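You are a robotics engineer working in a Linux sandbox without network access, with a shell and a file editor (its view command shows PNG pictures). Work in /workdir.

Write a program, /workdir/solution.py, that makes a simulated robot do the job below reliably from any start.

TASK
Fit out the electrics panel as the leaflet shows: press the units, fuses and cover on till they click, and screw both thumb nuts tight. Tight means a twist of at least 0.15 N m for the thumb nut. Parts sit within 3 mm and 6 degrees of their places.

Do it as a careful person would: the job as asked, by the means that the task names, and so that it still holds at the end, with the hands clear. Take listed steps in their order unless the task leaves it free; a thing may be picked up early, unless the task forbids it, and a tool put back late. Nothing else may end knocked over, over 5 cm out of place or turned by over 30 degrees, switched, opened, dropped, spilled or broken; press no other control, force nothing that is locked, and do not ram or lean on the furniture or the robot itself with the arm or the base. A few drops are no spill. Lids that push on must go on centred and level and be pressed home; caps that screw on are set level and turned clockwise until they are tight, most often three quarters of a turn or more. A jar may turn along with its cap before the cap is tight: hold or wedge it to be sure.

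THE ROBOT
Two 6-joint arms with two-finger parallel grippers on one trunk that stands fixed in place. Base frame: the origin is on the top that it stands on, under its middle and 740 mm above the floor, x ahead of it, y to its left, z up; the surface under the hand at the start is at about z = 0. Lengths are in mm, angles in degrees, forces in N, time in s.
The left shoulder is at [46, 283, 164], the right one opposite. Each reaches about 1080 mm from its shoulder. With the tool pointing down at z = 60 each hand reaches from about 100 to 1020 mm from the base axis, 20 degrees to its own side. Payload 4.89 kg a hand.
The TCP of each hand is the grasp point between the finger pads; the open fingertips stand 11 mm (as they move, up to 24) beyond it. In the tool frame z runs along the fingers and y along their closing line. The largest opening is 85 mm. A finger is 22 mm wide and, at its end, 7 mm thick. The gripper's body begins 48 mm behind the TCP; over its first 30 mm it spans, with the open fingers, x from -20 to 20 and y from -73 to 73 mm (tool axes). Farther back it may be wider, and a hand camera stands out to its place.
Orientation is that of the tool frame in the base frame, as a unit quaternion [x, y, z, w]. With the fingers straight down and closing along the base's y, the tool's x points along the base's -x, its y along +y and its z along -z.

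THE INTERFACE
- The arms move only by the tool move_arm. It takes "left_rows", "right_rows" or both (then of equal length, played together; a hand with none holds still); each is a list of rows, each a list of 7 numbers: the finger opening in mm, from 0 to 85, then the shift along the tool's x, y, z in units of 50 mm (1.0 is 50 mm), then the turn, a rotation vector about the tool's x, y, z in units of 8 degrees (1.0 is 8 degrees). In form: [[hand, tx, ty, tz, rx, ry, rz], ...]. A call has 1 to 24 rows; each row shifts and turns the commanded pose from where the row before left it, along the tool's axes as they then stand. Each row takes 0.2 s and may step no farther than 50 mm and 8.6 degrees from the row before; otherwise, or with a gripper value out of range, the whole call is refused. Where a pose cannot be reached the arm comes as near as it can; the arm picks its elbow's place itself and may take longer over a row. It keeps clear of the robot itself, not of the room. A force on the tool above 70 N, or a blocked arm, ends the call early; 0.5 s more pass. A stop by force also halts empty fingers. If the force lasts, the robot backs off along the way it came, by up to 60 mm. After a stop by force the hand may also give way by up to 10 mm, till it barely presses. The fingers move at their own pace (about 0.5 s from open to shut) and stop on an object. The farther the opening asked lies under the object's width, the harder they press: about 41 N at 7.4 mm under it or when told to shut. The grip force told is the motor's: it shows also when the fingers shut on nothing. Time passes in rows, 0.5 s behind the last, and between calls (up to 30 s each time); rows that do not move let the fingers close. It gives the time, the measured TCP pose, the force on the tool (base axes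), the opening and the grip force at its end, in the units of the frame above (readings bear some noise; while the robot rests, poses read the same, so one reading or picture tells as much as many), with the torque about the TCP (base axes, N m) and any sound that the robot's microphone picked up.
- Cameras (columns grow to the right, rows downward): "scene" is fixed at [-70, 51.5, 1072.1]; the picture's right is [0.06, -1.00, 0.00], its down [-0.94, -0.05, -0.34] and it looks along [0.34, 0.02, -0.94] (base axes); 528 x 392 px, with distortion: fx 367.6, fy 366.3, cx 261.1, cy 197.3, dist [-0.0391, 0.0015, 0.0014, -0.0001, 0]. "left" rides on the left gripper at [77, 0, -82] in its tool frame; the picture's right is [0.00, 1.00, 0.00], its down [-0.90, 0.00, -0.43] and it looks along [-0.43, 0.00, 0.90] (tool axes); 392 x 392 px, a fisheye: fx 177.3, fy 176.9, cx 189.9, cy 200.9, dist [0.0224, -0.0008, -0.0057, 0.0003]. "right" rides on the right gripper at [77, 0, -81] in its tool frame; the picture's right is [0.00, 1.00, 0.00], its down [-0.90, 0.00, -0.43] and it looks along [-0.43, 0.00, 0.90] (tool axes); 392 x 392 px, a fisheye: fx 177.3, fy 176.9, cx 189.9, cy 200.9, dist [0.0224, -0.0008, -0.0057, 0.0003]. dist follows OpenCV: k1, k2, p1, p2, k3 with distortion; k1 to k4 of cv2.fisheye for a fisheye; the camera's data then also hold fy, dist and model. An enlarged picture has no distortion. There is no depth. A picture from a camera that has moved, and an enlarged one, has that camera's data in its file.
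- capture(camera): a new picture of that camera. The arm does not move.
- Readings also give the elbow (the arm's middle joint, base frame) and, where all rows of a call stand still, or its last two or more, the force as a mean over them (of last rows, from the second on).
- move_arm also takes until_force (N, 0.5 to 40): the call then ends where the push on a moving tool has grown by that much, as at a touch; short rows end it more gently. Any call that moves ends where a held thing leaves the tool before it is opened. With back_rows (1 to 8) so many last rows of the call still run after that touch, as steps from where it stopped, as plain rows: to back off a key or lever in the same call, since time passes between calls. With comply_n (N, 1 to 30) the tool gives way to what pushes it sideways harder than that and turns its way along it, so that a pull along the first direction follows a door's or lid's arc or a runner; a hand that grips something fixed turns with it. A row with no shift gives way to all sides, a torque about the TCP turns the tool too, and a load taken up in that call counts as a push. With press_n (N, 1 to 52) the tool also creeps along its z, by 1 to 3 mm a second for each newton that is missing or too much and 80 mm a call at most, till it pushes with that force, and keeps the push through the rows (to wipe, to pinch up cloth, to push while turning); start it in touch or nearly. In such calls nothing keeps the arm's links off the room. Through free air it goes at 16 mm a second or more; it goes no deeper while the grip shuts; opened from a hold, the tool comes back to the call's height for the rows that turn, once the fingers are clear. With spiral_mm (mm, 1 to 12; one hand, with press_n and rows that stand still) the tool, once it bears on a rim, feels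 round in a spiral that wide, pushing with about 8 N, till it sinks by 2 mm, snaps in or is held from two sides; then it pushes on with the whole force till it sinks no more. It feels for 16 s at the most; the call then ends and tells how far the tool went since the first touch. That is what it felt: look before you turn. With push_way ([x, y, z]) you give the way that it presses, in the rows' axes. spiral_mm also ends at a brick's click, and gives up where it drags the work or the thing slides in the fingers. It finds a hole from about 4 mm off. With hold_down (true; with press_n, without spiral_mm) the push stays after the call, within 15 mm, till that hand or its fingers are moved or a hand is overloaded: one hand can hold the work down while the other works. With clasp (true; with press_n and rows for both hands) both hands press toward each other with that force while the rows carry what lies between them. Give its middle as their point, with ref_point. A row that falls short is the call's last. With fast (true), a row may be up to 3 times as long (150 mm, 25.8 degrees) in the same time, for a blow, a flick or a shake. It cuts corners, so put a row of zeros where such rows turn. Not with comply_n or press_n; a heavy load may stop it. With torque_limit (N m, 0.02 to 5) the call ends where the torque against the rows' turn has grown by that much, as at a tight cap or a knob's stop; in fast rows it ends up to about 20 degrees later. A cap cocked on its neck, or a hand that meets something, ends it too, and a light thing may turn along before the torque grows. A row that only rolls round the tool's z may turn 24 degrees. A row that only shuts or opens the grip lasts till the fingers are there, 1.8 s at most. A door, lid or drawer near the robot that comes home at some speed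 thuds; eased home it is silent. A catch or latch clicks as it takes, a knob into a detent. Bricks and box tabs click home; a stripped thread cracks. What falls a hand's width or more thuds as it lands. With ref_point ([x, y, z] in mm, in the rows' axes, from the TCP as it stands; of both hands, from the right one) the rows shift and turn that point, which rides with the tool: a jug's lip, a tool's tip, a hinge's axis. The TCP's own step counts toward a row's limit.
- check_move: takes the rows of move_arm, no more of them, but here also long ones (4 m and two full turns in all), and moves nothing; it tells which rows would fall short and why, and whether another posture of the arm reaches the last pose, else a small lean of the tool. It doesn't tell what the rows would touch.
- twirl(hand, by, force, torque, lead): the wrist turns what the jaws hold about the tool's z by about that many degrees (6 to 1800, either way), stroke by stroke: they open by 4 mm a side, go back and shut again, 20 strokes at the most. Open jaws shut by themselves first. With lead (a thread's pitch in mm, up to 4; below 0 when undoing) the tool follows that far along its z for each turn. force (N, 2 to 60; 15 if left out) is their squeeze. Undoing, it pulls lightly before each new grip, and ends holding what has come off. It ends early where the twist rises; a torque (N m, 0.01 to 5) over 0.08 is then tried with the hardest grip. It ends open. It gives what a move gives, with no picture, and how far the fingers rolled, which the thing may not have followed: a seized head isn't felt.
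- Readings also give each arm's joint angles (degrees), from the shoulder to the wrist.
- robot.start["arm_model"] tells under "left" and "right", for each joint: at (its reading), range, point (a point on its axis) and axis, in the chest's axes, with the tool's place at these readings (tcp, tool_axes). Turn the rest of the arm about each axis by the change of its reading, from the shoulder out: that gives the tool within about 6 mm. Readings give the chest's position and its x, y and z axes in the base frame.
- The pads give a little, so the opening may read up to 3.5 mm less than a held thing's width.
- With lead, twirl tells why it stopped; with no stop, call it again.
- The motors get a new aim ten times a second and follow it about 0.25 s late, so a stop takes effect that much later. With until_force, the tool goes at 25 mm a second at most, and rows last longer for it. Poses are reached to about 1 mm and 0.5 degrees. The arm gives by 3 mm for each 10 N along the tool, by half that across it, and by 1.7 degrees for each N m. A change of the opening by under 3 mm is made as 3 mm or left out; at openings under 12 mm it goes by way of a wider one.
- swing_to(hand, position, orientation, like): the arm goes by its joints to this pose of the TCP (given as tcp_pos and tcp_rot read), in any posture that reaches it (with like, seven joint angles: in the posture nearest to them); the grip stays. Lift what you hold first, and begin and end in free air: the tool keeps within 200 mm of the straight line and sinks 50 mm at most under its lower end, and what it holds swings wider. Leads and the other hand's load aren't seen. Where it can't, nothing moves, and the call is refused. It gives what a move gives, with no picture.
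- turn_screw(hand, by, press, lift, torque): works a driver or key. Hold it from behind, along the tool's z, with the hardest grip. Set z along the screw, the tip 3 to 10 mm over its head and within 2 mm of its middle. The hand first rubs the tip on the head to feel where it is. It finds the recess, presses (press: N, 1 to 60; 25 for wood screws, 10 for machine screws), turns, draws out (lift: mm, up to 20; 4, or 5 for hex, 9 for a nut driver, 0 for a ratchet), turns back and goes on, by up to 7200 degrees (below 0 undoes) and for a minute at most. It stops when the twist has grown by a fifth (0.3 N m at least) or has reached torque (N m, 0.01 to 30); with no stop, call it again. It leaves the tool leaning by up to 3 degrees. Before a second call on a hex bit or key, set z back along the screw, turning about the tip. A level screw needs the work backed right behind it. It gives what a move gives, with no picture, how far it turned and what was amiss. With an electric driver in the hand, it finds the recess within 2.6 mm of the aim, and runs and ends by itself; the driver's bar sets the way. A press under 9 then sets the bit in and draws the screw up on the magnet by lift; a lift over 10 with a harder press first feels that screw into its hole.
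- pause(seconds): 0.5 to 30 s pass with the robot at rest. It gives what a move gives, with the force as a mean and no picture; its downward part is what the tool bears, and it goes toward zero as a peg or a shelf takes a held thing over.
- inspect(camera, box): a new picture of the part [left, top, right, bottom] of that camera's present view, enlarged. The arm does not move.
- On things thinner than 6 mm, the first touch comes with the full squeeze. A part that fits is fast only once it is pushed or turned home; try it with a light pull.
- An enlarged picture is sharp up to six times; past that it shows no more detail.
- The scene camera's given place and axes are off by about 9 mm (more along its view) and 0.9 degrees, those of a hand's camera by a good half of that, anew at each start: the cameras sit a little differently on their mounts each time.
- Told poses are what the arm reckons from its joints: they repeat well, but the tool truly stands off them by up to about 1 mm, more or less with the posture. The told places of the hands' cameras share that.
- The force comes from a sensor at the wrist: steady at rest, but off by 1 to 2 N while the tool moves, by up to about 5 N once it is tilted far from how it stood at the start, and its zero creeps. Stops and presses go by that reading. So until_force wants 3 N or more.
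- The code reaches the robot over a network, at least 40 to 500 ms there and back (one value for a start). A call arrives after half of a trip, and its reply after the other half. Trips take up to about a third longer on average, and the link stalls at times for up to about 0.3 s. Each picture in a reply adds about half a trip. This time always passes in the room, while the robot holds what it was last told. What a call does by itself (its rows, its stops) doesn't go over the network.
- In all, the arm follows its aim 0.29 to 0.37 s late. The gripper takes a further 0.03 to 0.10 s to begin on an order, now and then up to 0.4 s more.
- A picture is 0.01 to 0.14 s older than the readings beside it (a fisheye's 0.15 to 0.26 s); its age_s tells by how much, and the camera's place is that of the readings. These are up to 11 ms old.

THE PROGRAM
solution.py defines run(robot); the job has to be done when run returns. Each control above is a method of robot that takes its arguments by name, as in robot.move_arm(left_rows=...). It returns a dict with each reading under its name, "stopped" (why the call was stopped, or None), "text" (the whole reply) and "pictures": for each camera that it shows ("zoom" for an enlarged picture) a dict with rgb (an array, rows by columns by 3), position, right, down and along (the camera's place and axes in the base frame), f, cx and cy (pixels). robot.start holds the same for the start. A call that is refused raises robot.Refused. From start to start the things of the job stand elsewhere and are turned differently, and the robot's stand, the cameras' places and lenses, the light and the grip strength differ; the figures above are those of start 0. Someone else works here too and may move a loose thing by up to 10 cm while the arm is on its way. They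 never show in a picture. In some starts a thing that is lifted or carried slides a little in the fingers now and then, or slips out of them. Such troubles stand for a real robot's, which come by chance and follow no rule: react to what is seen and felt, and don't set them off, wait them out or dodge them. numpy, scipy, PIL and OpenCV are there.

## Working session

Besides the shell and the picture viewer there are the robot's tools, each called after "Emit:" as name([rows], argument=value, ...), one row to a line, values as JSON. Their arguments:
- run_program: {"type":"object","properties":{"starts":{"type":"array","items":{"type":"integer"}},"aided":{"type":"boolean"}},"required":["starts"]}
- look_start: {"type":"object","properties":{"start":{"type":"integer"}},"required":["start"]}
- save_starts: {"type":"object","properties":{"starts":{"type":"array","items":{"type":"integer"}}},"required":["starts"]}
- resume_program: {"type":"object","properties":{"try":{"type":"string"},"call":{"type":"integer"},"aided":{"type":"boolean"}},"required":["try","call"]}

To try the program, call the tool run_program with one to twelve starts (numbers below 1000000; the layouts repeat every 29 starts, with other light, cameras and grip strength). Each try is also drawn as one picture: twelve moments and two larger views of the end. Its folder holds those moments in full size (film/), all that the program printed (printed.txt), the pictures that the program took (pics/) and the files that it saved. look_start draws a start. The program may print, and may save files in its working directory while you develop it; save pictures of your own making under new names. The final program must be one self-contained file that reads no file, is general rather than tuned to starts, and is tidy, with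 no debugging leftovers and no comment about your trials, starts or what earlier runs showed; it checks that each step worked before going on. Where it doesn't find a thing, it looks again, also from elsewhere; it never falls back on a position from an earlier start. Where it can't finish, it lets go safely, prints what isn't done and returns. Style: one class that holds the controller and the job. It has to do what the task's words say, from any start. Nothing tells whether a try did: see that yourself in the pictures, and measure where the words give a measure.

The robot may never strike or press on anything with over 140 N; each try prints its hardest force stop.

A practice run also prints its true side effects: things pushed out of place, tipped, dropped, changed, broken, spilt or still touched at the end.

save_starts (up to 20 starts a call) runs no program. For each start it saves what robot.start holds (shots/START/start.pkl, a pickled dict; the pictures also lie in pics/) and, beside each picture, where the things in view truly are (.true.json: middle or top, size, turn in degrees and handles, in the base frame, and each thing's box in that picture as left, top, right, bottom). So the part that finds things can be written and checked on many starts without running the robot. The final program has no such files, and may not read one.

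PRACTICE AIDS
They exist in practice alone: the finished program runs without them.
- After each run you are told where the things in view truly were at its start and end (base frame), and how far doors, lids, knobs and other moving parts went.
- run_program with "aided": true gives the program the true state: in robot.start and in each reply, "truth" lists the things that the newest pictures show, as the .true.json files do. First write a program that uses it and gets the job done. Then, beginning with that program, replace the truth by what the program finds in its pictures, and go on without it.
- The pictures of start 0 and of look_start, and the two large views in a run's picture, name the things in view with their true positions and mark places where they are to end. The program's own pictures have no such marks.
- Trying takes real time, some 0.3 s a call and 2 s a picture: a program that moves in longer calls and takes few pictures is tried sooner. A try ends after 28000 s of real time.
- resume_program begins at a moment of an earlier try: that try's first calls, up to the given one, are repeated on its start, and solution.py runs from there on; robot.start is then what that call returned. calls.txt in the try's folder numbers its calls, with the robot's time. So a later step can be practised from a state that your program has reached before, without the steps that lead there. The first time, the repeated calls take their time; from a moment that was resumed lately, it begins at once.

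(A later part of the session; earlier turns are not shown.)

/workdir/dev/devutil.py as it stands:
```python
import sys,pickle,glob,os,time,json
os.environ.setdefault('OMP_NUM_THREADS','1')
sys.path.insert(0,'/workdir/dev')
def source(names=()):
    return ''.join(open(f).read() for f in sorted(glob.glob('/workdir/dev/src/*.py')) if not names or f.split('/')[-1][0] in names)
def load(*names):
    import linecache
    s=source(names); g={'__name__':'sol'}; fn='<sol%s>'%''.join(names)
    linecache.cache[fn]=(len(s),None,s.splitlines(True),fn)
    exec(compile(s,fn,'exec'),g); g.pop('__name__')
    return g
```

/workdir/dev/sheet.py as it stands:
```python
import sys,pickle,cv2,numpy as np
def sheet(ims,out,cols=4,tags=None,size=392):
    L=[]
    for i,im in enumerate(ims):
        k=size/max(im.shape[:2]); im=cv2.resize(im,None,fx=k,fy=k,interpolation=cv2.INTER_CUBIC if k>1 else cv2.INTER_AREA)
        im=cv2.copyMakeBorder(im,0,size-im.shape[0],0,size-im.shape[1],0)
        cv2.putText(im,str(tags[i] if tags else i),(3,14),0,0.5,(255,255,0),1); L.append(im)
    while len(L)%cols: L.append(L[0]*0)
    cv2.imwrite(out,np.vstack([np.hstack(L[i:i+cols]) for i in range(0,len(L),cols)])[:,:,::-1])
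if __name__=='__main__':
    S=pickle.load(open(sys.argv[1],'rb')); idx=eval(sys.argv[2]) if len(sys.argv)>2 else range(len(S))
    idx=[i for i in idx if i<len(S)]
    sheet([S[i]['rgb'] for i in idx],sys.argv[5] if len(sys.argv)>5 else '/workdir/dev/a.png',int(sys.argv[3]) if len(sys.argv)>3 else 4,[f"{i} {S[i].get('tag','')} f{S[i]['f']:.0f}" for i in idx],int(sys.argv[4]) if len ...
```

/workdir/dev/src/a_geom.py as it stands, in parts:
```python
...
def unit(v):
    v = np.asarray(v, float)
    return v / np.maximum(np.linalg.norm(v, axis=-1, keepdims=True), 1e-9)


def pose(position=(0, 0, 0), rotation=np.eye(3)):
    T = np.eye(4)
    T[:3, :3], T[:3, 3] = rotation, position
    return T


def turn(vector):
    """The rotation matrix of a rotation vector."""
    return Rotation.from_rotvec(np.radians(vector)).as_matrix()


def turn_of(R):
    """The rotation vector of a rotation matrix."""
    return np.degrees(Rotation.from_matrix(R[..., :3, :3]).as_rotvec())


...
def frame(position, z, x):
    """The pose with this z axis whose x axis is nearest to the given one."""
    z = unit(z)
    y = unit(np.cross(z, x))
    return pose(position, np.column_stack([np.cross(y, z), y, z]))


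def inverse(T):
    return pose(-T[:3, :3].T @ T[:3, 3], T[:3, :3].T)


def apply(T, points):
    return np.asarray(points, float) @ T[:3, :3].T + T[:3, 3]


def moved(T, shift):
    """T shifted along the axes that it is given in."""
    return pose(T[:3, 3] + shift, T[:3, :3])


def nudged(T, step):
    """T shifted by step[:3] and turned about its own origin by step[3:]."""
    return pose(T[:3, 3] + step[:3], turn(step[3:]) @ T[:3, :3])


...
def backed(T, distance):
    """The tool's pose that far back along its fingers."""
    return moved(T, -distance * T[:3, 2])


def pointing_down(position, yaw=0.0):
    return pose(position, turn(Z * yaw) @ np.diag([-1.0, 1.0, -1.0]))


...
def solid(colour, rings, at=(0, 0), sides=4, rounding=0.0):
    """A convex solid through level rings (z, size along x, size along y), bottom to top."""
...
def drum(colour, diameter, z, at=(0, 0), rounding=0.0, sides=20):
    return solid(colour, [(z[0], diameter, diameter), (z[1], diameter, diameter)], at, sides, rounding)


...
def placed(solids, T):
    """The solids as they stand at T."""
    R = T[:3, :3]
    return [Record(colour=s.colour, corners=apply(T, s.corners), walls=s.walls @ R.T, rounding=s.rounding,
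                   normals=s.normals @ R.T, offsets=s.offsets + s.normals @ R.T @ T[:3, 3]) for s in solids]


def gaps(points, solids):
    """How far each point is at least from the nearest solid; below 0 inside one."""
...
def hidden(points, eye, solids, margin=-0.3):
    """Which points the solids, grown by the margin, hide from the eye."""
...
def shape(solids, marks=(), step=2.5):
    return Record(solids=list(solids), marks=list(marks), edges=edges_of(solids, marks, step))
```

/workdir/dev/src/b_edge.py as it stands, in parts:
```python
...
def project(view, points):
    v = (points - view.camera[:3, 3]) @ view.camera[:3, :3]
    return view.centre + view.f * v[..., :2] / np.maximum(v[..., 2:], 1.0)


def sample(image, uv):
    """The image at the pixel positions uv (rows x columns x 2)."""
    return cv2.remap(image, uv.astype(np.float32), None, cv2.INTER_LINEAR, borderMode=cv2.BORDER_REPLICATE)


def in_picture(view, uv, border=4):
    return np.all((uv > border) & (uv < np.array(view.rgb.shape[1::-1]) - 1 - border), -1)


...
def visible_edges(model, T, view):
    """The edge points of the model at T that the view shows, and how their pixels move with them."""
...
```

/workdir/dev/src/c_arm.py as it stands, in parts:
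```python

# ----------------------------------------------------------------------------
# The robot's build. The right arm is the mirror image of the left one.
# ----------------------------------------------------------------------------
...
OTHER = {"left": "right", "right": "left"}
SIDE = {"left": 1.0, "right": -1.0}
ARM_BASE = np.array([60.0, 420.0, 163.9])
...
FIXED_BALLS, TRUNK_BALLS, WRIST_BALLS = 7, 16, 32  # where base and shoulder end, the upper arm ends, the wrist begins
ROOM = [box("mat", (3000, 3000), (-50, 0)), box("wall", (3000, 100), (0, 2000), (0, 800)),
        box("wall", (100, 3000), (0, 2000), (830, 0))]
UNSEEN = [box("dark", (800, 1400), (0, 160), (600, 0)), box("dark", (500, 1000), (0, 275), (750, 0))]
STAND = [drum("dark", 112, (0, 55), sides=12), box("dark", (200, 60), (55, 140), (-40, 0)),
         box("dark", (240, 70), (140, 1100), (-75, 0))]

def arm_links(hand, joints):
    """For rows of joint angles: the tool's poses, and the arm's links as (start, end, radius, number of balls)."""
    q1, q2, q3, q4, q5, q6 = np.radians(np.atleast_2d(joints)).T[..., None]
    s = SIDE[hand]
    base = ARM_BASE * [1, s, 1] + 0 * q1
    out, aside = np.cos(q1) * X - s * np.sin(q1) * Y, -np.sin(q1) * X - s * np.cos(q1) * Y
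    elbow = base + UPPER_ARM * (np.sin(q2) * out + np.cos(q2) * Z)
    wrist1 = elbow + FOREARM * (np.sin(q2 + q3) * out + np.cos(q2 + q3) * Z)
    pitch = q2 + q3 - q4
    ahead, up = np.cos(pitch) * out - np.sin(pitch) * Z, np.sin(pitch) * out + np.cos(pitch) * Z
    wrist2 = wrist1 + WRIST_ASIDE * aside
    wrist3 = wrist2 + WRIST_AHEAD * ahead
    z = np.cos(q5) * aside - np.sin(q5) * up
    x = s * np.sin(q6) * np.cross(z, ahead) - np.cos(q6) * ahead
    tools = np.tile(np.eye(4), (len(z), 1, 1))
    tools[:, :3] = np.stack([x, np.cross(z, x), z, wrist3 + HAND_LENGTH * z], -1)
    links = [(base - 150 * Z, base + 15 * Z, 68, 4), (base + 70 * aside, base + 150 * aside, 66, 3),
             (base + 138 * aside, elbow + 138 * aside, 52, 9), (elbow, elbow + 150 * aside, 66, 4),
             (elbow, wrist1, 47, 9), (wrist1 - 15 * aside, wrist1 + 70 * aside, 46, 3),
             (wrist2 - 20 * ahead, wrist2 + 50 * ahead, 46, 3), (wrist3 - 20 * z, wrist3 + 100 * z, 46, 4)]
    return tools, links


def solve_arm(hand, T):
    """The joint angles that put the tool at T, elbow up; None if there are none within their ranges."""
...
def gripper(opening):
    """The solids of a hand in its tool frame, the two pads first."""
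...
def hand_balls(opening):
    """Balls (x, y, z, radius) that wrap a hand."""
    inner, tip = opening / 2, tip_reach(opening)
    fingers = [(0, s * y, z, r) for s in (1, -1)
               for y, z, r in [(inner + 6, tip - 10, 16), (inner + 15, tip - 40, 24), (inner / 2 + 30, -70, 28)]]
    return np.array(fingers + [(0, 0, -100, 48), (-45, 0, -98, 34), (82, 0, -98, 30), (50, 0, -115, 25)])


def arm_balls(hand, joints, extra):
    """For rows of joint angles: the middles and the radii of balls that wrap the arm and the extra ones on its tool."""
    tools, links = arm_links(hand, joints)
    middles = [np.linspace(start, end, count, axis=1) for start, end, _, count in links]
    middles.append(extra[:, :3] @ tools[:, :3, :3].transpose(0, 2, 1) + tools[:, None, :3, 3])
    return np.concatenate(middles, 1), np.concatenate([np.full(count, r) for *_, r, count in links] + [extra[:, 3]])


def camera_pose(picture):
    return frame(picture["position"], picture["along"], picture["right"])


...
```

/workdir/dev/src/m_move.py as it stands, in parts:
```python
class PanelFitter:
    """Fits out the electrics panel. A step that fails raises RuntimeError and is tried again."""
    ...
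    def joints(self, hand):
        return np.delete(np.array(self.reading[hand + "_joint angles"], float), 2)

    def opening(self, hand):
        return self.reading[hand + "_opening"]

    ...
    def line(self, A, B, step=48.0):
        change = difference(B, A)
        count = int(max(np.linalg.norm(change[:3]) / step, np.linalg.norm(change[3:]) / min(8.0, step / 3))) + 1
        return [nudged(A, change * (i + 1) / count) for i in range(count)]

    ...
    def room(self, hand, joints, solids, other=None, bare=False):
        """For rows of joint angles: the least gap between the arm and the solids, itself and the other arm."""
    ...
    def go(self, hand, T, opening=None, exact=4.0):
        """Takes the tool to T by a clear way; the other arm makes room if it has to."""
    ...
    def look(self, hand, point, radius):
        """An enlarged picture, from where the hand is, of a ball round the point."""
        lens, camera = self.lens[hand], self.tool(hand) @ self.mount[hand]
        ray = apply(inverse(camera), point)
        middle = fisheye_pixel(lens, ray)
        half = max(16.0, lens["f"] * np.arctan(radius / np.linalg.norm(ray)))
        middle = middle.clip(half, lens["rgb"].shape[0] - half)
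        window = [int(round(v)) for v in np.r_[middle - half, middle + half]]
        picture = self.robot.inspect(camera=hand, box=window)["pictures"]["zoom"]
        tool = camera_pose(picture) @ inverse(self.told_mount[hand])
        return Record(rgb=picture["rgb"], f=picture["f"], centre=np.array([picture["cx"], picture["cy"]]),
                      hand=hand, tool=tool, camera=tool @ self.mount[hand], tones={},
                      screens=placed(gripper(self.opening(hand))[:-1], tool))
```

View /workdir/dev/a.png

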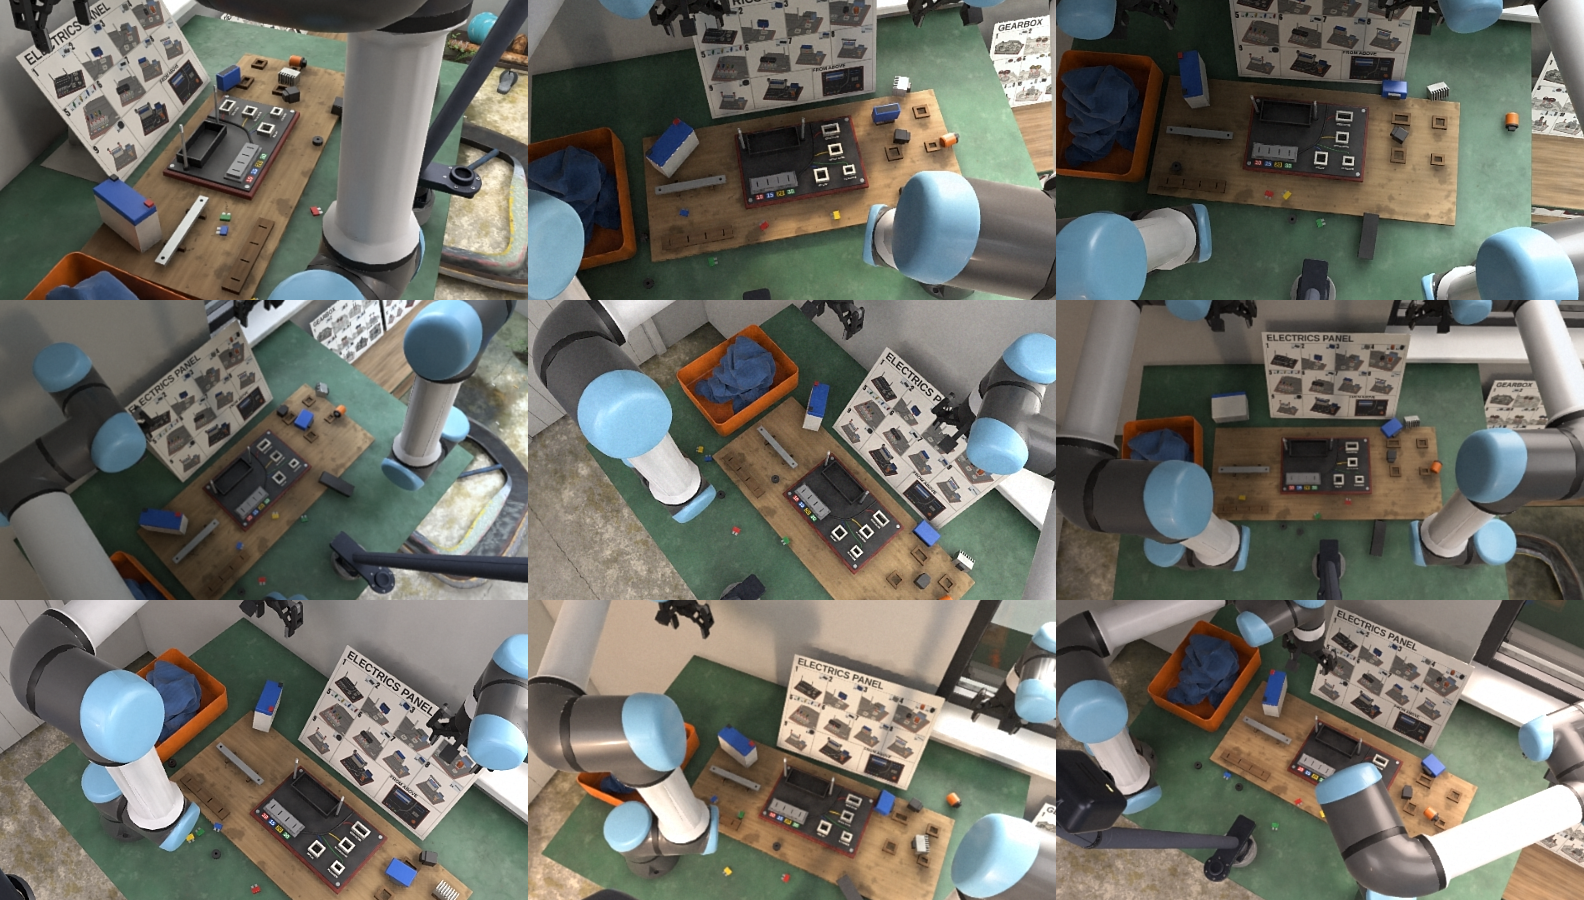

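```bash
cd /workdir/dev; python3 - <<'E'
s=open('src/c_arm.py').read()
s=s.replace('''ROOM = [''','''RESTING = np.array([-32.0, -15.0, 105.0, 90.0, 90.0, 0.0])
STOWED = np.array([120.0, -20.0, 48.0, 28.0, 90.0, 60.0])
ROOM = [''',1)
s=s.replace('''def camera_pose(''','''def shaded(points, eye, middles, radii):
    """Which points the balls hide from the eye."""
    rays = points - eye
    shares = np.clip(rays @ (middles - eye).T / np.sum(rays ** 2, 1)[:, None], 0, 1)
    return (np.linalg.norm(eye + shares[..., None] * rays[:, None] - middles, axis=2) < radii).any(1)


def camera_pose(''')
open('src/c_arm.py','w').write(s)
s=open('src/m_move.py').read()
s=s.replace('''    # ------------------------------------------------------------------------
    # Pictures''','''    def park(self, hand, joints=RESTING):
        if np.abs(self.joints(hand) - joints).max() > 3:
            self.go(hand, arm_links(hand, joints)[0][0])

    def make_room(self, hand, point):
        """Takes the other arm out of the way of work at the point."""
        other = OTHER[hand]
        if np.linalg.norm(point[:2] - ARM_BASE[:2] * [1, SIDE[other]]) < 430:
            self.park(other, STOWED)
        elif self.joints(other)[0] < 100:
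            self.park(other)

    # ------------------------------------------------------------------------
    # Pictures''')
s=s.replace('''                      screens=placed(gripper(self.opening(hand))[:-1], tool))
''','''                      screens=placed(gripper(self.opening(hand))[:-1], tool), arms=self.arms_in_view(hand))

    def arms_in_view(self, hand):
        own = arm_balls(hand, self.joints(hand), np.zeros((0, 4)))
        other = arm_balls(OTHER[hand], self.joints(OTHER[hand]), hand_balls(self.opening(OTHER[hand])))
        return np.vstack([own[0][0, :TRUNK_BALLS], other[0][0]]), np.r_[own[1][:TRUNK_BALLS], other[1]]

    def camera_at(self, hand, position, yaw):
        """The pose, fingers down, that puts the hand's camera at the position."""
        T = pointing_down((0, 0, 0), yaw)
        return moved(T, position - (T @ self.mount[hand])[:3, 3])
''')
open('src/m_move.py','w').write(s)
E
cat > /workdir/solution.py <<'E'
import sys
sys.path.insert(0,'/workdir/dev')
from devutil import *
globals().update(load())
np.set_printoptions(suppress=True,precision=1,linewidth=200)
def run(robot):
    j=PanelFitter(robot); V=[]; t0=time.time()
    def st(h,c,pts):
        j.go(h,j.camera_at(h,np.array(c,float),0),exact=1.9)
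        for p in pts: V.append(j.look(h,np.array(p,float),175))
        print(h,c,j.joints(h),j.reading['clock'],round(time.time()-t0,1))
    j.park('right')
    st('left',(450,330,400),[(470,400,0),(470,150,0)])
    st('left',(450,100,400),[(470,270,0),(470,-50,0)])
    st('left',(230,300,400),[(220,380,0),(220,130,0)])
    j.park('left',STOWED); print(j.joints('left'),j.reading['clock'])
    st('right',(450,-380,400),[(480,-450,0),(480,-200,0)])
    st('right',(450,-150,400),[(480,-330,0),(470,0,0)])
    st('right',(230,-330,400),[(220,-420,0),(220,-150,0)])
    st('right',(200,-100,400),[(200,-270,0),(200,60,0)])
    st('right',(200,170,400),[(200,0,0),(200,330,0)])
    pickle.dump(V,open('views.pkl','wb'))
    j.fixtures['unseen']=[]
    j.go('right',pointing_down((200,250,330),0),30)
    for P in [(158,368),(141,335),(174,419),(100,10),(96,208)]:
        r=np.array(P)-([60,420] if P[1]>100 else [0,0]); a=np.degrees(np.arctan2(r[1],r[0]))
        for name,dy in (('cam out',180),('cam side',90),('cam side2',-90),('cam in',0)):
            for tilt in (0,10):
                T=pointing_down((*P,24),a+dy); T=nudged(T,np.r_[0,0,0,tilt*np.cross(Z,unit(np.r_[r,0]))])
                q=solve_arm('right',T)
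                if q is None: print(P,name,tilt,'noik'); continue
                poses=[backed(T,300),backed(T,100),backed(T,50),backed(T,25),backed(T,12),T]
                steps=[inverse(A)@B for A,B in zip([j.aim['right']]+poses,poses)]
                rows=[np.r_[30,s[:3,3]/50,turn_of(s)/8].tolist() for s in steps]
                print(P,name,tilt,j.room('right',[q],STAND,j.joints('left')),robot.check_move(right_rows=rows)['text'][:230].replace('\n',' '))
    j.park('right'); j.park('left'); print(j.reading['clock'],time.time()-t0)
E
```

```text
(no output)
```

Emit:
run_program(starts=[0])

```text
start 0: the program ran to its end; ended at 46 s after 68 calls; force stops 0; side effects: none; picture: runs/010_start0/film.png
truly, at the start (base frame, mm): bike battery middle [459.0, 393.0, 58.0], turned -16.0 degrees; battery clamp bar middle [348.0, 317.0, 26.0], turned -90.0 degrees; thumb nut middle [171.0, 259.0, 7.0], turned 170.0 degrees; thumb nut middle [139.0, 91.0, 7.0], turned 59.0 degrees; red blade fuse middle [145.0, 300.0, 3.0], turned 61.0 degrees; blue blade fuse middle [194.0, 308.0, 15.0], turned 20.0 degrees; yellow blade fuse middle [110.0, 14.0, 3.0], turned 157.0 degrees; green blade fuse middle [241.0, 440.0, 3.0], turned -130.0 degrees; fuse cover middle [233.0, -210.0, 25.0], turned -90.0 degrees; ignition unit middle [448.0, -215.0, 38.0], turned 41.0 degrees; finned regulator middle [399.0, -291.0, 25.0], turned 117.0 degrees; starter relay middle [463.0, -129.0, 26.0], turned -142.0 degrees; flasher can middle [463.0, -339.0, 22.0], turned -75.0 degrees; electrics leaflet middle [617.0, 52.0, 133.0], turned -88.0 degrees; electrics panel middle [363.0, 55.0, 76.0], turned -90.0 degrees; electrics board middle [343.0, 55.0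, 11.0], turned -90.0 degrees
truly, at the end (base frame, mm): bike battery middle [459.0, 393.0, 58.0], turned -16.0 degrees; battery clamp bar middle [348.0, 317.0, 26.0], turned -90.0 degrees; thumb nut middle [171.0, 259.0, 7.0], turned 170.0 degrees; thumb nut middle [139.0, 91.0, 7.0], turned 59.0 degrees; red blade fuse middle [145.0, 300.0, 3.0], turned 61.0 degrees; blue blade fuse middle [194.0, 308.0, 15.0], turned 20.0 degrees; yellow blade fuse middle [110.0, 14.0, 3.0], turned 157.0 degrees; green blade fuse middle [241.0, 440.0, 3.0], turned -130.0 degrees; fuse cover middle [233.0, -210.0, 25.0], turned -90.0 degrees; ignition unit middle [448.0, -215.0, 38.0], turned 41.0 degrees; finned regulator middle [399.0, -291.0, 25.0], turned 117.0 degrees; starter relay middle [463.0, -129.0, 26.0], turned -142.0 degrees; flasher can middle [463.0, -339.0, 22.0], turned -75.0 degrees; blue work shirt middle [430.0, 587.0, 48.0], its own corners (two of the hem, then the upper outer ends) [[428.0, 682.0, 8.0], [449.0, 575.0, 6.0], [305.0, 675.0, 16.0], [495.0, 653.0, 5.0]], the middle of its top edge [390.0, 478.0, 8.0], 12% lying open; orange washing basket middle [407.0, 581.0, 43.0], turned -94.0 degrees
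m would meet the robot's body; short by 29.0 mm and 15.0 degrees; no clear posture reaches the last pose from here)
(174, 419) cam side2 10 [-69.5] right hand would fall short: row 1, 2, 3, 4, 5, 6 (row 1: joint 3 at its end (1 is at the shoulder); short by 47.0 mm and 25.0 degrees; no clear posture reaches the last pose from here)
(174, 419) cam in 0 [-71.6] right hand would fall short: row 1, 2, 3, 4, 5, 6 (row 1: the arm would meet the robot's body; short by 28.0 mm and 0.0 degrees; no clear posture reaches the last pose from here)
(174, 419) cam in 10 [-69.5] right hand would fall short: row 1, 2, 3, 4, 5, 6 (row 1: joint 3 at its end (1 is at the shoulder); short by 39.0 mm and 2.0 degrees; no clear posture reaches the last pose from here; it does with the tool turned by [21.0, 21.0, 
(100, 10) cam out 0 [-38.8] right hand would fall short: row 1, 2, 3, 4, 5, 6 (row 1: joint 6 at its end (1 is at the shoulder); short by 97.0 mm and 65.0 degrees; another posture of the arm reaches the last pose)
(100, 10) cam out 10 [-21.2] right hand would fall short: row 1, 2, 3, 4, 5, 6 (row 1: joint 6 at its end (1 is at the shoulder); short by 81.0 mm and 60.0 degrees; another posture of the arm reaches the last pose)
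(100, 10) cam side 0 [-25.3] every row is in reach
(100, 10) cam side 10 [-12.7] every row is in reach
(100, 10) cam side2 0 [-25.3] every row is in reach
(100, 10) cam side2 10 [-12.7] every row is in reach
(100, 10) cam in 0 [-48.] right hand would fall short: row 4, 5, 6 (row 4: the arm would meet the robot's body; short by 8.0 mm and 0.0 degrees; no clear posture reaches the last pose from here; it does with the tool turned by [-12.0, 10.0, 0.0] degrees ab
(100, 10) cam in 10 [-35.2] every row is in reach
(96, 208) cam out 0 [11.4] every row is in reach
(96, 208) cam out 10 [-23.3] every row is in reach
(96, 208) cam side 0 [11.4] every row is in reach
(96, 208) cam side 10 [-23.3] every row is in reach
(96, 208) cam side2 0 [11.4] right hand would fall short: row 1, 2, 3, 4, 5, 6 (row 1: joint 6 at its end (1 is at the shoulder); short by 45.0 mm and 66.0 degrees; another posture of the arm reaches the last pose)
(96, 208) cam side2 10 [-23.3] right hand would fall short: row 1, 2, 3, 4, 5, 6 (row 1: joint 6 at its end (1 is at the shoulder); short by 49.0 mm and 62.0 degrees; another posture of the arm reaches the last pose)
(96, 208) cam in 0 [11.4] every row is in reach
(96, 208) cam in 10 [-23.3] every row is in reach
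45.9 31.40934157371521
```

```bash
cd /workdir; cut -c1-150 runs/010_start0/printed.txt | sed 's/right hand would fall short//; s/(1 is at the shoulder)//' | head -34; cat > dev/t_ortho.py <<'E'
from devutil import *
globals().update(load())
from sheet import sheet
V=pickle.load(open('/workdir/runs/010_start0/views.pkl','rb'))
he={'right':np.array([1.31,3.52,-10.27,-.51,.11,-.45]),'left':np.array([-5.54,1.04,-7.73,.09,-.09,-.1])}
sheet([v.rgb for v in V],'/workdir/dev/a.png',6,['%d f%d'%(i,v.f) for i,v in enumerate(V)],280)
xs=np.arange(700,0,-.75); ys=np.arange(760,-600,-.75); G=np.stack(np.broadcast_arrays(xs[:,None],ys[None],22.),-1)
out=np.zeros(G.shape,np.uint8); best=np.zeros(G.shape[:2])
for v in V:
    x=he[v.hand]; v.camera=v.camera@pose(x[:3],turn(x[3:])); uv=project(v,G); ok=in_picture(v,uv)
    g=G[::6,::6].reshape(-1,3); h=(hidden(g,v.camera[:3,3],v.screens,3)|shaded(g,v.camera[:3,3],*v.arms)).reshape(G[::6,::6].shape[:2])
    ok&=cv2.resize(h.astype(np.uint8),G.shape[1::-1],interpolation=0)==0
    q=ok/np.linalg.norm(G-v.camera[:3,3],axis=2); m=q>best; best[m]=q[m]; out[m]=sample(v.rgb,uv)[m]
for x in range(-300,400,50): r=int((700-363.5-x)/.75); cv2.line(out,(0,r),(2000,r),(255,255,255),1); cv2.putText(out,str(x),(2,r-2),0,.45,(255,255,0),1)
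for y in range(-650,750,50): c=int((760-54-y)/.75); cv2.line(out,(c,0),(c,2000),(255,255,255),1); cv2.putText(out,str(y),(c+2,12),0,.45,(255,255,0),1)
cv2.imwrite('/workdir/dev/b.png',out[:,:,::-1])
E
python3 dev/t_ortho.py
```

```text
left (450, 330, 400) [-5.5 -4.8 98.8 94.  90.  -5.5] 3.9 2.7
left (450, 100, 400) [20.8  7.9 85.8 93.6 90.1 20.7] 6.5 4.6
left (230, 300, 400) [ -3.3 -36.  118.4  82.5  90.   -3.4] 9.5 6.9
[120.  -19.9  47.7  27.9  90.1  60.2] 14.0
right (450, -380, 400) [-11.6  -5.8  99.6  93.9  89.9 -11.7] 16.1 10.8
right (450, -150, 400) [15.8  4.1 89.9 94.2 90.1 15.8] 18.8 12.8
right (230, -330, 400) [-10.4 -38.  119.   81.2  89.9 -10.5] 21.7 15.0
right (200, -100, 400) [ 35.9 -17.8 109.   91.4  90.2  35.8] 24.4 16.9
right (200, 170, 400) [57.6 16.8 74.5 91.3 90.  57.6] 27.3 19.4
(158, 368) cam out 0 [-38.7] : row 3, 4, 5, 6 (row 3: the arm would meet the other arm; short by 50.0 mm and 0.0 degrees; n
(158, 368) cam out 10 [-34.3] every row is in reach
(158, 368) cam side 0 [-38.7] : row 2, 3, 4, 5, 6 (row 2: the arm would meet the other arm; short by 45.0 mm and 0.0 degree
(158, 368) cam side 10 [-34.3] : row 3, 4, 5, 6 (row 3: the arm would meet the other arm; short by 29.0 mm and 0.0 degrees;
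(158, 368) cam side2 0 [-38.7] : row 1, 2, 3, 4, 5, 6 (row 1: joint 6 at its end ; short by 16.0 mm a
(158, 368) cam side2 10 noik
(158, 368) cam in 0 [-69.] : row 2, 3, 4, 5, 6 (row 2: the arm would meet the other arm; short by 41.0 mm and 0.0 degrees; 
(158, 368) cam in 10 [-49.6] : row 3, 4, 5, 6 (row 3: the arm would meet the other arm; short by 41.0 mm and 0.0 degrees; n
(141, 335) cam out 0 [-29.6] : row 3, 4, 5, 6 (row 3: the arm would meet the other arm; short by 39.0 mm and 0.0 degrees; n
(141, 335) cam out 10 [-11.8] every row is in reach
(141, 335) cam side 0 [-16.9] : row 2, 3, 4, 5, 6 (row 2: the arm would meet the other arm; short by 35.0 mm and 0.0 degree
(141, 335) cam side 10 [-8.] : row 3, 4, 5, 6 (row 3: the arm would meet the robot's body; short by 19.0 mm and 0.0 degrees
(141, 335) cam side2 0 [-16.9] : row 1, 2, 3, 4, 5, 6 (row 1: joint 6 at its end ; short by 26.0 mm a
(141, 335) cam side2 10 [-8.] : row 1, 2, 3, 4, 5, 6 (row 1: joint 6 at its end ; short by 12.0 mm an
(141, 335) cam in 0 [-62.5] : row 2, 3, 4, 5, 6 (row 2: the arm would meet the other arm; short by 38.0 mm and 0.0 degrees;
(141, 335) cam in 10 [-43.2] : row 3, 4, 5, 6 (row 3: the arm would meet the other arm; short by 34.0 mm and 0.0 degrees; n
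(174, 419) cam out 0 [-71.6] : row 1, 2, 3, 4, 5, 6 (row 1: the arm would meet the robot's body; short by 28.0 mm and 30.0 
(174, 419) cam out 10 [-69.5] : row 1, 2 (row 1: joint 3 at its end ; short by 28.0 mm and 29.0 degre
(174, 419) cam side 0 [-71.6] : row 1, 2, 3, 4, 5, 6 (row 1: the arm would meet the robot's body; short by 29.0 mm and 15.0
(174, 419) cam side 10 [-69.5] : row 1, 2, 3, 4, 5, 6 (row 1: joint 3 at its end ; short by 33.0 mm a
(174, 419) cam side2 0 [-71.6] : row 1, 2, 3, 4, 5, 6 (row 1: the arm would meet the robot's body; short by 29.0 mm and 15.
(174, 419) cam side2 10 [-69.5] : row 1, 2, 3, 4, 5, 6 (row 1: joint 3 at its end ; short by 47.0 mm 
(174, 419) cam in 0 [-71.6] : row 1, 2, 3, 4, 5, 6 (row 1: the arm would meet the robot's body; short by 28.0 mm and 0.0 de
(174, 419) cam in 10 [-69.5] : row 1, 2, 3, 4, 5, 6 (row 1: joint 3 at its end ; short by 39.0 mm and
(100, 10) cam out 0 [-38.8] : row 1, 2, 3, 4, 5, 6 (row 1: joint 6 at its end ; short by 97.0 mm and 
```

View /workdir/dev/a.png

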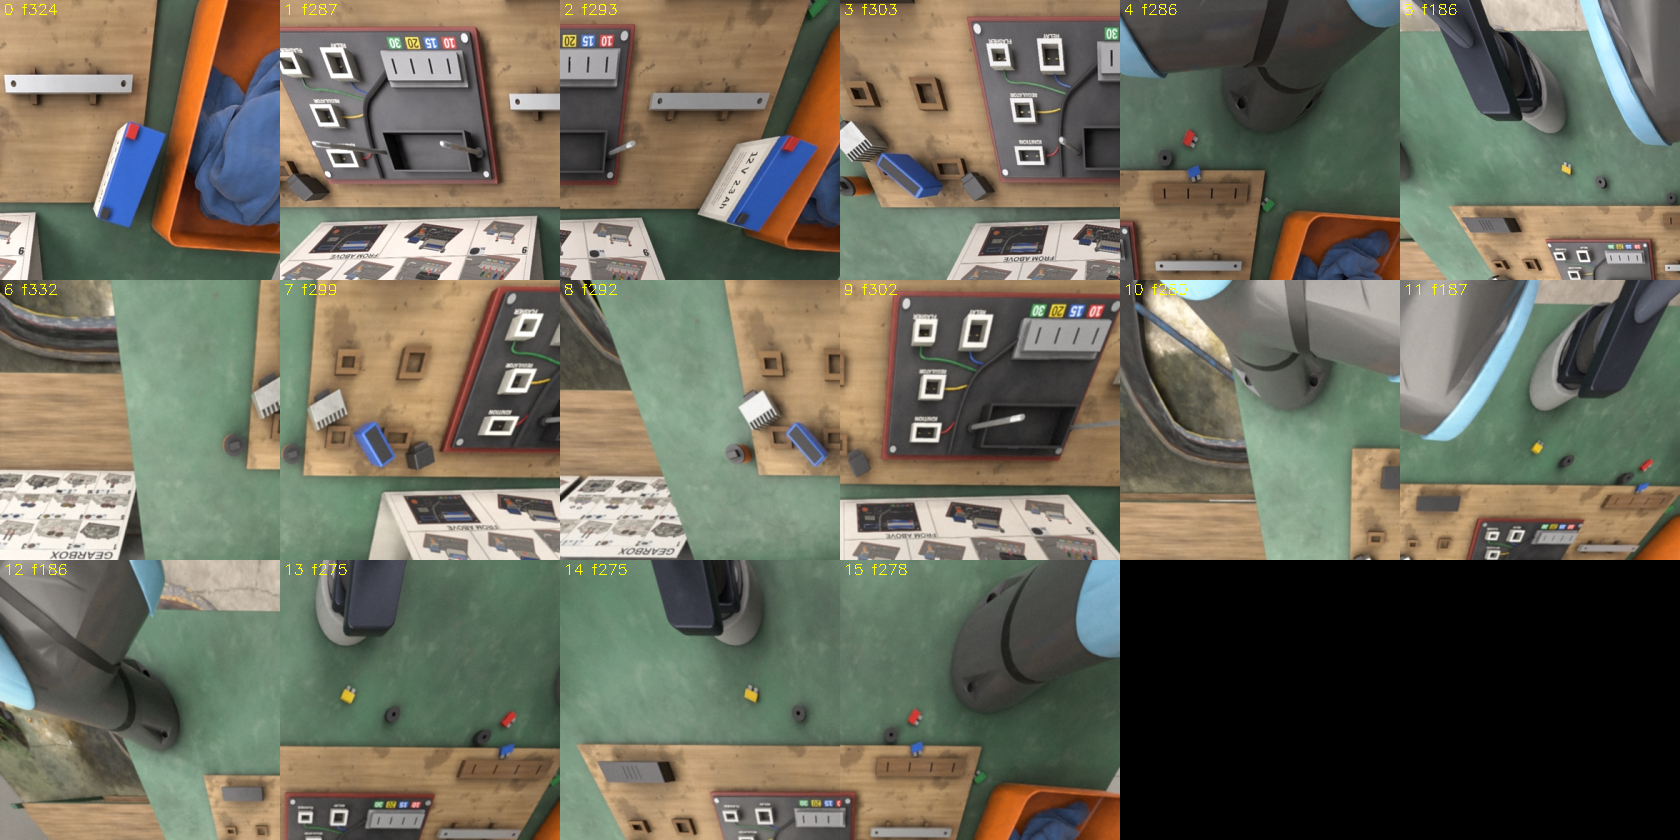

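View /workdir/dev/b.png

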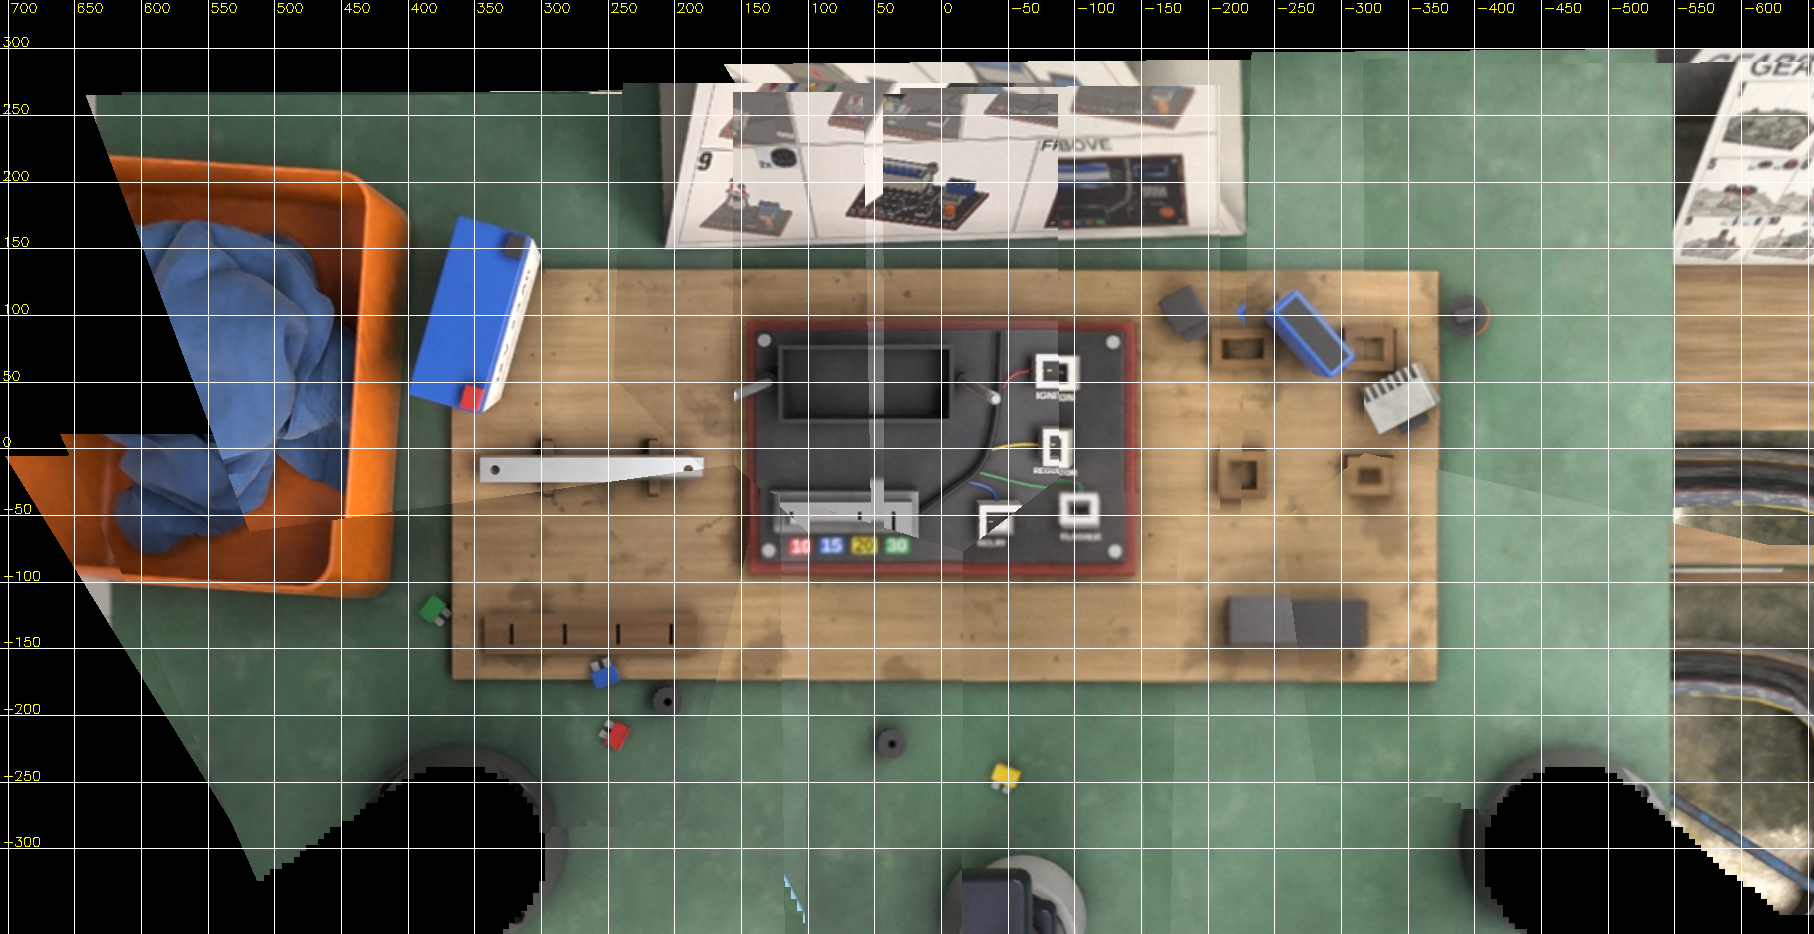

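```bash
cd /workdir; cat > solution.py <<'E'
import sys,re
sys.path.insert(0,'/workdir/dev')
from devutil import *
globals().update(load())
np.set_printoptions(suppress=True,precision=1,linewidth=200)
def run(robot):
    j=PanelFitter(robot); V=[]; t0=time.time()
    j.park('right'); j.park('left',STOWED); j.fixtures['unseen']=[]
    for c,P in [((330,-300,450),(-30,0,450)),((420,-50,450),(-30,0,450))]:
        C=frame(c,np.array(P)-c,np.cross(np.array(P)-c,Z)); T=C@inverse(j.mount['right'])
        T=T@pose((0,0,0),turn(Y*-20))
        for k in (T,T@pose((0,0,0),turn(Z*90)),T@pose((0,0,0),turn(Z*-90))):
            if solve_arm('right',k) is None: continue
            try: j.go('right',k,0,exact=1.9)
            except RuntimeError as e: print(e); continue
            V.append(j.look('right',np.array(P,float),330)); break
    pickle.dump(V,open('views.pkl','wb'))
    j.go('right',pointing_down((250,150,330),0),30)
    rng=np.random.default_rng(1); out=[]
    for n in range(260):
        kind=n%4
        if kind<2: a=rng.uniform(-90,25); c=np.array([60,420,0.]); r0,r1=240,70
        elif kind==2: a=rng.uniform(-60,60); c=np.zeros(3); r0,r1=220,50
        else: a=rng.uniform(-30,30); c=np.array([0,rng.uniform(100,400),0.]); r0,r1=380,60
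        d=np.array([np.cos(np.radians(a)),np.sin(np.radians(a)),0]); yaw=rng.uniform(-100,200); tilt=rng.uniform(0,20)*(rng.random()<.7); z=24 if kind<3 else rng.uniform(24,300)
        Ts=[nudged(pointing_down(c+d*r+Z*z,yaw),np.r_[0,0,0,tilt*np.cross(Z,d)]) for r in np.linspace(r0,r1,22)]
        qs=[solve_arm('right',T) for T in Ts]
        if any(q is None for q in qs) or np.abs(np.diff(qs,axis=0)).max()>30: continue
        mid=arm_links('right',(qs[0]+j.joints('right'))/2)[0][0]
        poses=[mid]+Ts
        steps=[inverse(A)@B for A,B in zip([j.aim['right']]+poses,poses)]
        rows=[np.r_[30,s[:3,3]/50,turn_of(s)/8].tolist() for s in steps]
        t=robot.check_move(right_rows=rows)['text']; out.append((kind,np.array(qs),t))
    pickle.dump((out,j.joints('left')),open('guard.pkl','wb')); print(len(out),time.time()-t0)
E
```

```text
(no output)
```

Emit:
run_program(starts=[0])

```text
start 0: the program ran to its end; ended at 57 s after 234 calls; force stops 0; side effects: none; picture: runs/011_start0/film.png
truly, at the start (base frame, mm): bike battery middle [459.0, 393.0, 58.0], turned -16.0 degrees; battery clamp bar middle [348.0, 317.0, 26.0], turned -90.0 degrees; thumb nut middle [171.0, 259.0, 7.0], turned 170.0 degrees; thumb nut middle [139.0, 91.0, 7.0], turned 59.0 degrees; red blade fuse middle [145.0, 300.0, 3.0], turned 61.0 degrees; blue blade fuse middle [194.0, 308.0, 15.0], turned 20.0 degrees; yellow blade fuse middle [110.0, 14.0, 3.0], turned 157.0 degrees; green blade fuse middle [241.0, 440.0, 3.0], turned -130.0 degrees; fuse cover middle [233.0, -210.0, 25.0], turned -90.0 degrees; ignition unit middle [448.0, -215.0, 38.0], turned 41.0 degrees; finned regulator middle [399.0, -291.0, 25.0], turned 117.0 degrees; starter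 relay middle [463.0, -129.0, 26.0], turned -142.0 degrees; flasher can middle [463.0, -339.0, 22.0], turned -75.0 degrees; electrics leaflet middle [617.0, 52.0, 133.0], turned -88.0 degrees; electrics panel middle [363.0, 55.0, 76.0], turned -90.0 degrees; electrics board middle [343.0, 55.0, 11.0], turned -90.0 degrees
truly, at the end (base frame, mm): bike battery middle [459.0, 393.0, 58.0], turned -16.0 degrees; battery clamp bar middle [348.0, 317.0, 26.0], turned -90.0 degrees; thumb nut middle [171.0, 259.0, 7.0], turned 170.0 degrees; thumb nut middle [139.0, 91.0, 7.0], turned 59.0 degrees; red blade fuse middle [145.0, 300.0, 3.0], turned 61.0 degrees; blue blade fuse middle [194.0, 308.0, 15.0], turned 20.0 degrees; yellow blade fuse middle [110.0, 14.0, 3.0], turned 157.0 degrees; green blade fuse middle [241.0, 440.0, 3.0], turned -130.0 degrees; fuse cover middle [233.0, -210.0, 25.0], turned -90.0 degrees; ignition unit middle [448.0, -215.0, 38.0], turned 41.0 degrees; finned regulator middle [399.0, -291.0, 25.0], turned 117.0 degrees; starter relay middle [463.0, -129.0, 26.0], turned -142.0 degrees; flasher can middle [463.0, -339.0, 22.0], turned -75.0 degrees; electrics panel middle [363.0, 55.0, 76.0], turned -90.0 degrees; electrics board middle [343.0, 55.0, 11.0], turned -90.0 degrees; electrics leaflet middle [617.0, 52.0, 133.0], turned -88.0 degrees
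227 55.839584827423096
```

```bash
cd /workdir; python3 - <<'E'
s=open('dev/src/c_arm.py').read()
a=s.index('STAND = ['); b=s.index('def arm_links')
s=s[:a]+'''STAND = ([drum("dark", 112, (0, 55), sides=12), box("dark", (200, 56), (55, 135), (-40, 0))]
         + placed([drum("dark", 44, (0, 1100), sides=8)], frame((12, 0, 120), (-0.12, 0, 1), X))
         + [solid("dark", rings, ARM_BASE[:2] * [1, s], 16) for s in (1, -1)
            for rings in ([(0, 154, 154), (20, 154, 154), (60, 124, 124)], [(0, 124, 124), (235, 124, 124)])])


'''+s[b:]
open('dev/src/c_arm.py','w').write(s)
E
cat > dev/t_guard.py <<'E'
from devutil import *
import re
globals().update(load())
from sheet import sheet
np.set_printoptions(suppress=True,precision=0,linewidth=200)
V=pickle.load(open('/workdir/runs/011_start0/views.pkl','rb'))+[pickle.load(open('/workdir/runs/010_start0/views.pkl','rb'))[i] for i in(5,11)]
he={'right':np.array([1.31,3.52,-10.27,-.51,.11,-.45]),'left':np.array([-5.54,1.04,-7.73,.09,-.09,-.1])}
ims=[]
for v in V:
    x=he[v.hand]; v.camera=v.camera@pose(x[:3],turn(x[3:])); v.screens=[]
    im=cv2.resize((255*(v.rgb/255.)**.7).astype(np.uint8),None,fx=2,fy=2,interpolation=cv2.INTER_CUBIC)
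    m=visible_edges(shape(STAND,step=5),np.eye(4),v)
    for p in m.uv: cv2.circle(im,tuple(np.round(((p+.5)*2-.5)*16).astype(int)),16,(255,0,255),-1,cv2.LINE_AA,4)
    ims.append(im)
sheet(ims,'/workdir/dev/a.png',4,size=450)
out,ql=pickle.load(open('/workdir/runs/011_start0/guard.pkl','rb'))
res=[]
for kind,qs,t in out:
    m=re.search(r'\(row (\d+): ([^;]*);',t)
    if not m or int(m[1])<3 or 'meet' not in m[2]: continue
    q=qs[int(m[1])-2]; mid,r=arm_balls('right',q,hand_balls(30))
    g=np.array([gaps(mid[0],[s])-r for s in STAND]); g[:,:7]=999; g[5:]=999; a,b=np.unravel_index(g.argmin(),g.shape)
    T=arm_links('right',q)[0][0]; P=apply(T,shape(gripper(30),step=6).edges.points)
    res.append((kind,m[2][18:],int(a),int(b),int(g.min()),int(gaps(P,STAND[:5]).min())))
import collections
D=collections.defaultdict(list)
for r in res: D[r[:4]].append(r[4:])
for k in sorted(D): print(k,len(D[k]),np.percentile(D[k],[0,50,100],axis=0).T.tolist())
E
python3 dev/t_guard.py
```

```text
(0, ' the other arm', 2, 19) 5 [[-27.0, -24.0, -6.0], [5.0, 9.0, 11.0]]
(0, ' the other arm', 4, 46) 4 [[-14.0, -11.5, -4.0], [9.0, 10.0, 10.0]]
(0, ' the other arm', 4, 47) 7 [[-4.0, 0.0, 6.0], [-1.0, 5.0, 15.0]]
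(0, " the robot's body", 2, 19) 20 [[-24.0, -4.5, 29.0], [5.0, 22.5, 67.0]]
(0, " the robot's body", 3, 39) 2 [[16.0, 17.0, 18.0], [20.0, 21.0, 22.0]]
(0, " the robot's body", 3, 40) 2 [[16.0, 18.0, 20.0], [19.0, 20.0, 21.0]]
(0, " the robot's body", 3, 43) 1 [[27.0, 27.0, 27.0], [24.0, 24.0, 24.0]]
(0, " the robot's body", 4, 41) 3 [[23.0, 24.0, 26.0], [19.0, 20.0, 21.0]]
(0, " the robot's body", 4, 46) 6 [[-11.0, 4.5, 13.0], [3.0, 17.0, 25.0]]
(0, " the robot's body", 4, 47) 4 [[3.0, 8.0, 14.0], [10.0, 20.0, 23.0]]
(1, ' the other arm', 2, 19) 9 [[-27.0, -22.0, -7.0], [-1.0, 7.0, 10.0]]
(1, ' the other arm', 4, 46) 7 [[-16.0, -9.0, -4.0], [3.0, 7.0, 10.0]]
(1, ' the other arm', 4, 47) 8 [[-4.0, -1.0, 5.0], [0.0, 4.5, 10.0]]
(1, " the robot's body", 2, 19) 16 [[-26.0, -2.0, 23.0], [9.0, 19.5, 37.0]]
(1, " the robot's body", 3, 39) 3 [[10.0, 12.0, 20.0], [15.0, 16.0, 25.0]]
(1, " the robot's body", 3, 40) 6 [[21.0, 26.0, 27.0], [22.0, 26.0, 33.0]]
(1, " the robot's body", 3, 43) 5 [[16.0, 24.0, 27.0], [16.0, 23.0, 33.0]]
(1, " the robot's body", 4, 44) 1 [[24.0, 24.0, 24.0], [20.0, 20.0, 20.0]]
(1, " the robot's body", 4, 46) 1 [[-4.0, -4.0, -4.0], [15.0, 15.0, 15.0]]
(1, " the robot's body", 4, 47) 1 [[5.0, 5.0, 5.0], [10.0, 10.0, 10.0]]
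(2, " the robot's body", 0, 40) 3 [[-28.0, -27.0, -9.0], [-19.0, -12.0, -7.0]]
(2, " the robot's body", 0, 43) 4 [[-22.0, -20.0, -18.0], [-14.0, -12.0, -6.0]]
(2, " the robot's body", 1, 41) 12 [[-35.0, -28.0, -24.0], [-27.0, -20.5, -16.0]]
(2, " the robot's body", 1, 44) 8 [[-32.0, -27.5, -17.0], [-26.0, -23.5, -10.0]]
(2, " the robot's body", 1, 45) 14 [[-47.0, -32.0, -23.0], [-26.0, -19.0, -11.0]]
(2, " the robot's body", 1, 46) 9 [[-46.0, -40.0, -20.0], [-27.0, -21.0, -8.0]]
(2, " the robot's body", 1, 47) 9 [[-42.0, -31.0, -18.0], [-27.0, -21.0, -13.0]]
(2, " the robot's body", 2, 33) 1 [[-22.0, -22.0, -22.0], [-12.0, -12.0, -12.0]]
(2, " the robot's body", 2, 47) 1 [[-34.0, -34.0, -34.0], [-22.0, -22.0, -22.0]]
(3, ' the other arm', 4, 39) 1 [[-15.0, -15.0, -15.0], [-10.0, -10.0, -10.0]]
(3, ' the other arm', 4, 40) 2 [[-18.0, -13.5, -9.0], [-9.0, -6.5, -4.0]]
(3, ' the other arm', 4, 41) 5 [[-2.0, 9.0, 17.0], [-1.0, 6.0, 12.0]]
(3, ' the other arm', 4, 42) 1 [[-9.0, -9.0, -9.0], [-6.0, -6.0, -6.0]]
(3, ' the other arm', 4, 43) 1 [[-11.0, -11.0, -11.0], [-7.0, -7.0, -7.0]]
(3, ' the other arm', 4, 46) 2 [[-26.0, -18.5, -11.0], [-12.0, -5.0, 2.0]]
(3, ' the other arm', 4, 47) 4 [[-16.0, -9.0, -5.0], [-2.0, -1.0, 0.0]]
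(3, " the robot's body", 4, 47) 2 [[10.0, 12.5, 15.0], [21.0, 21.5, 22.0]]
```

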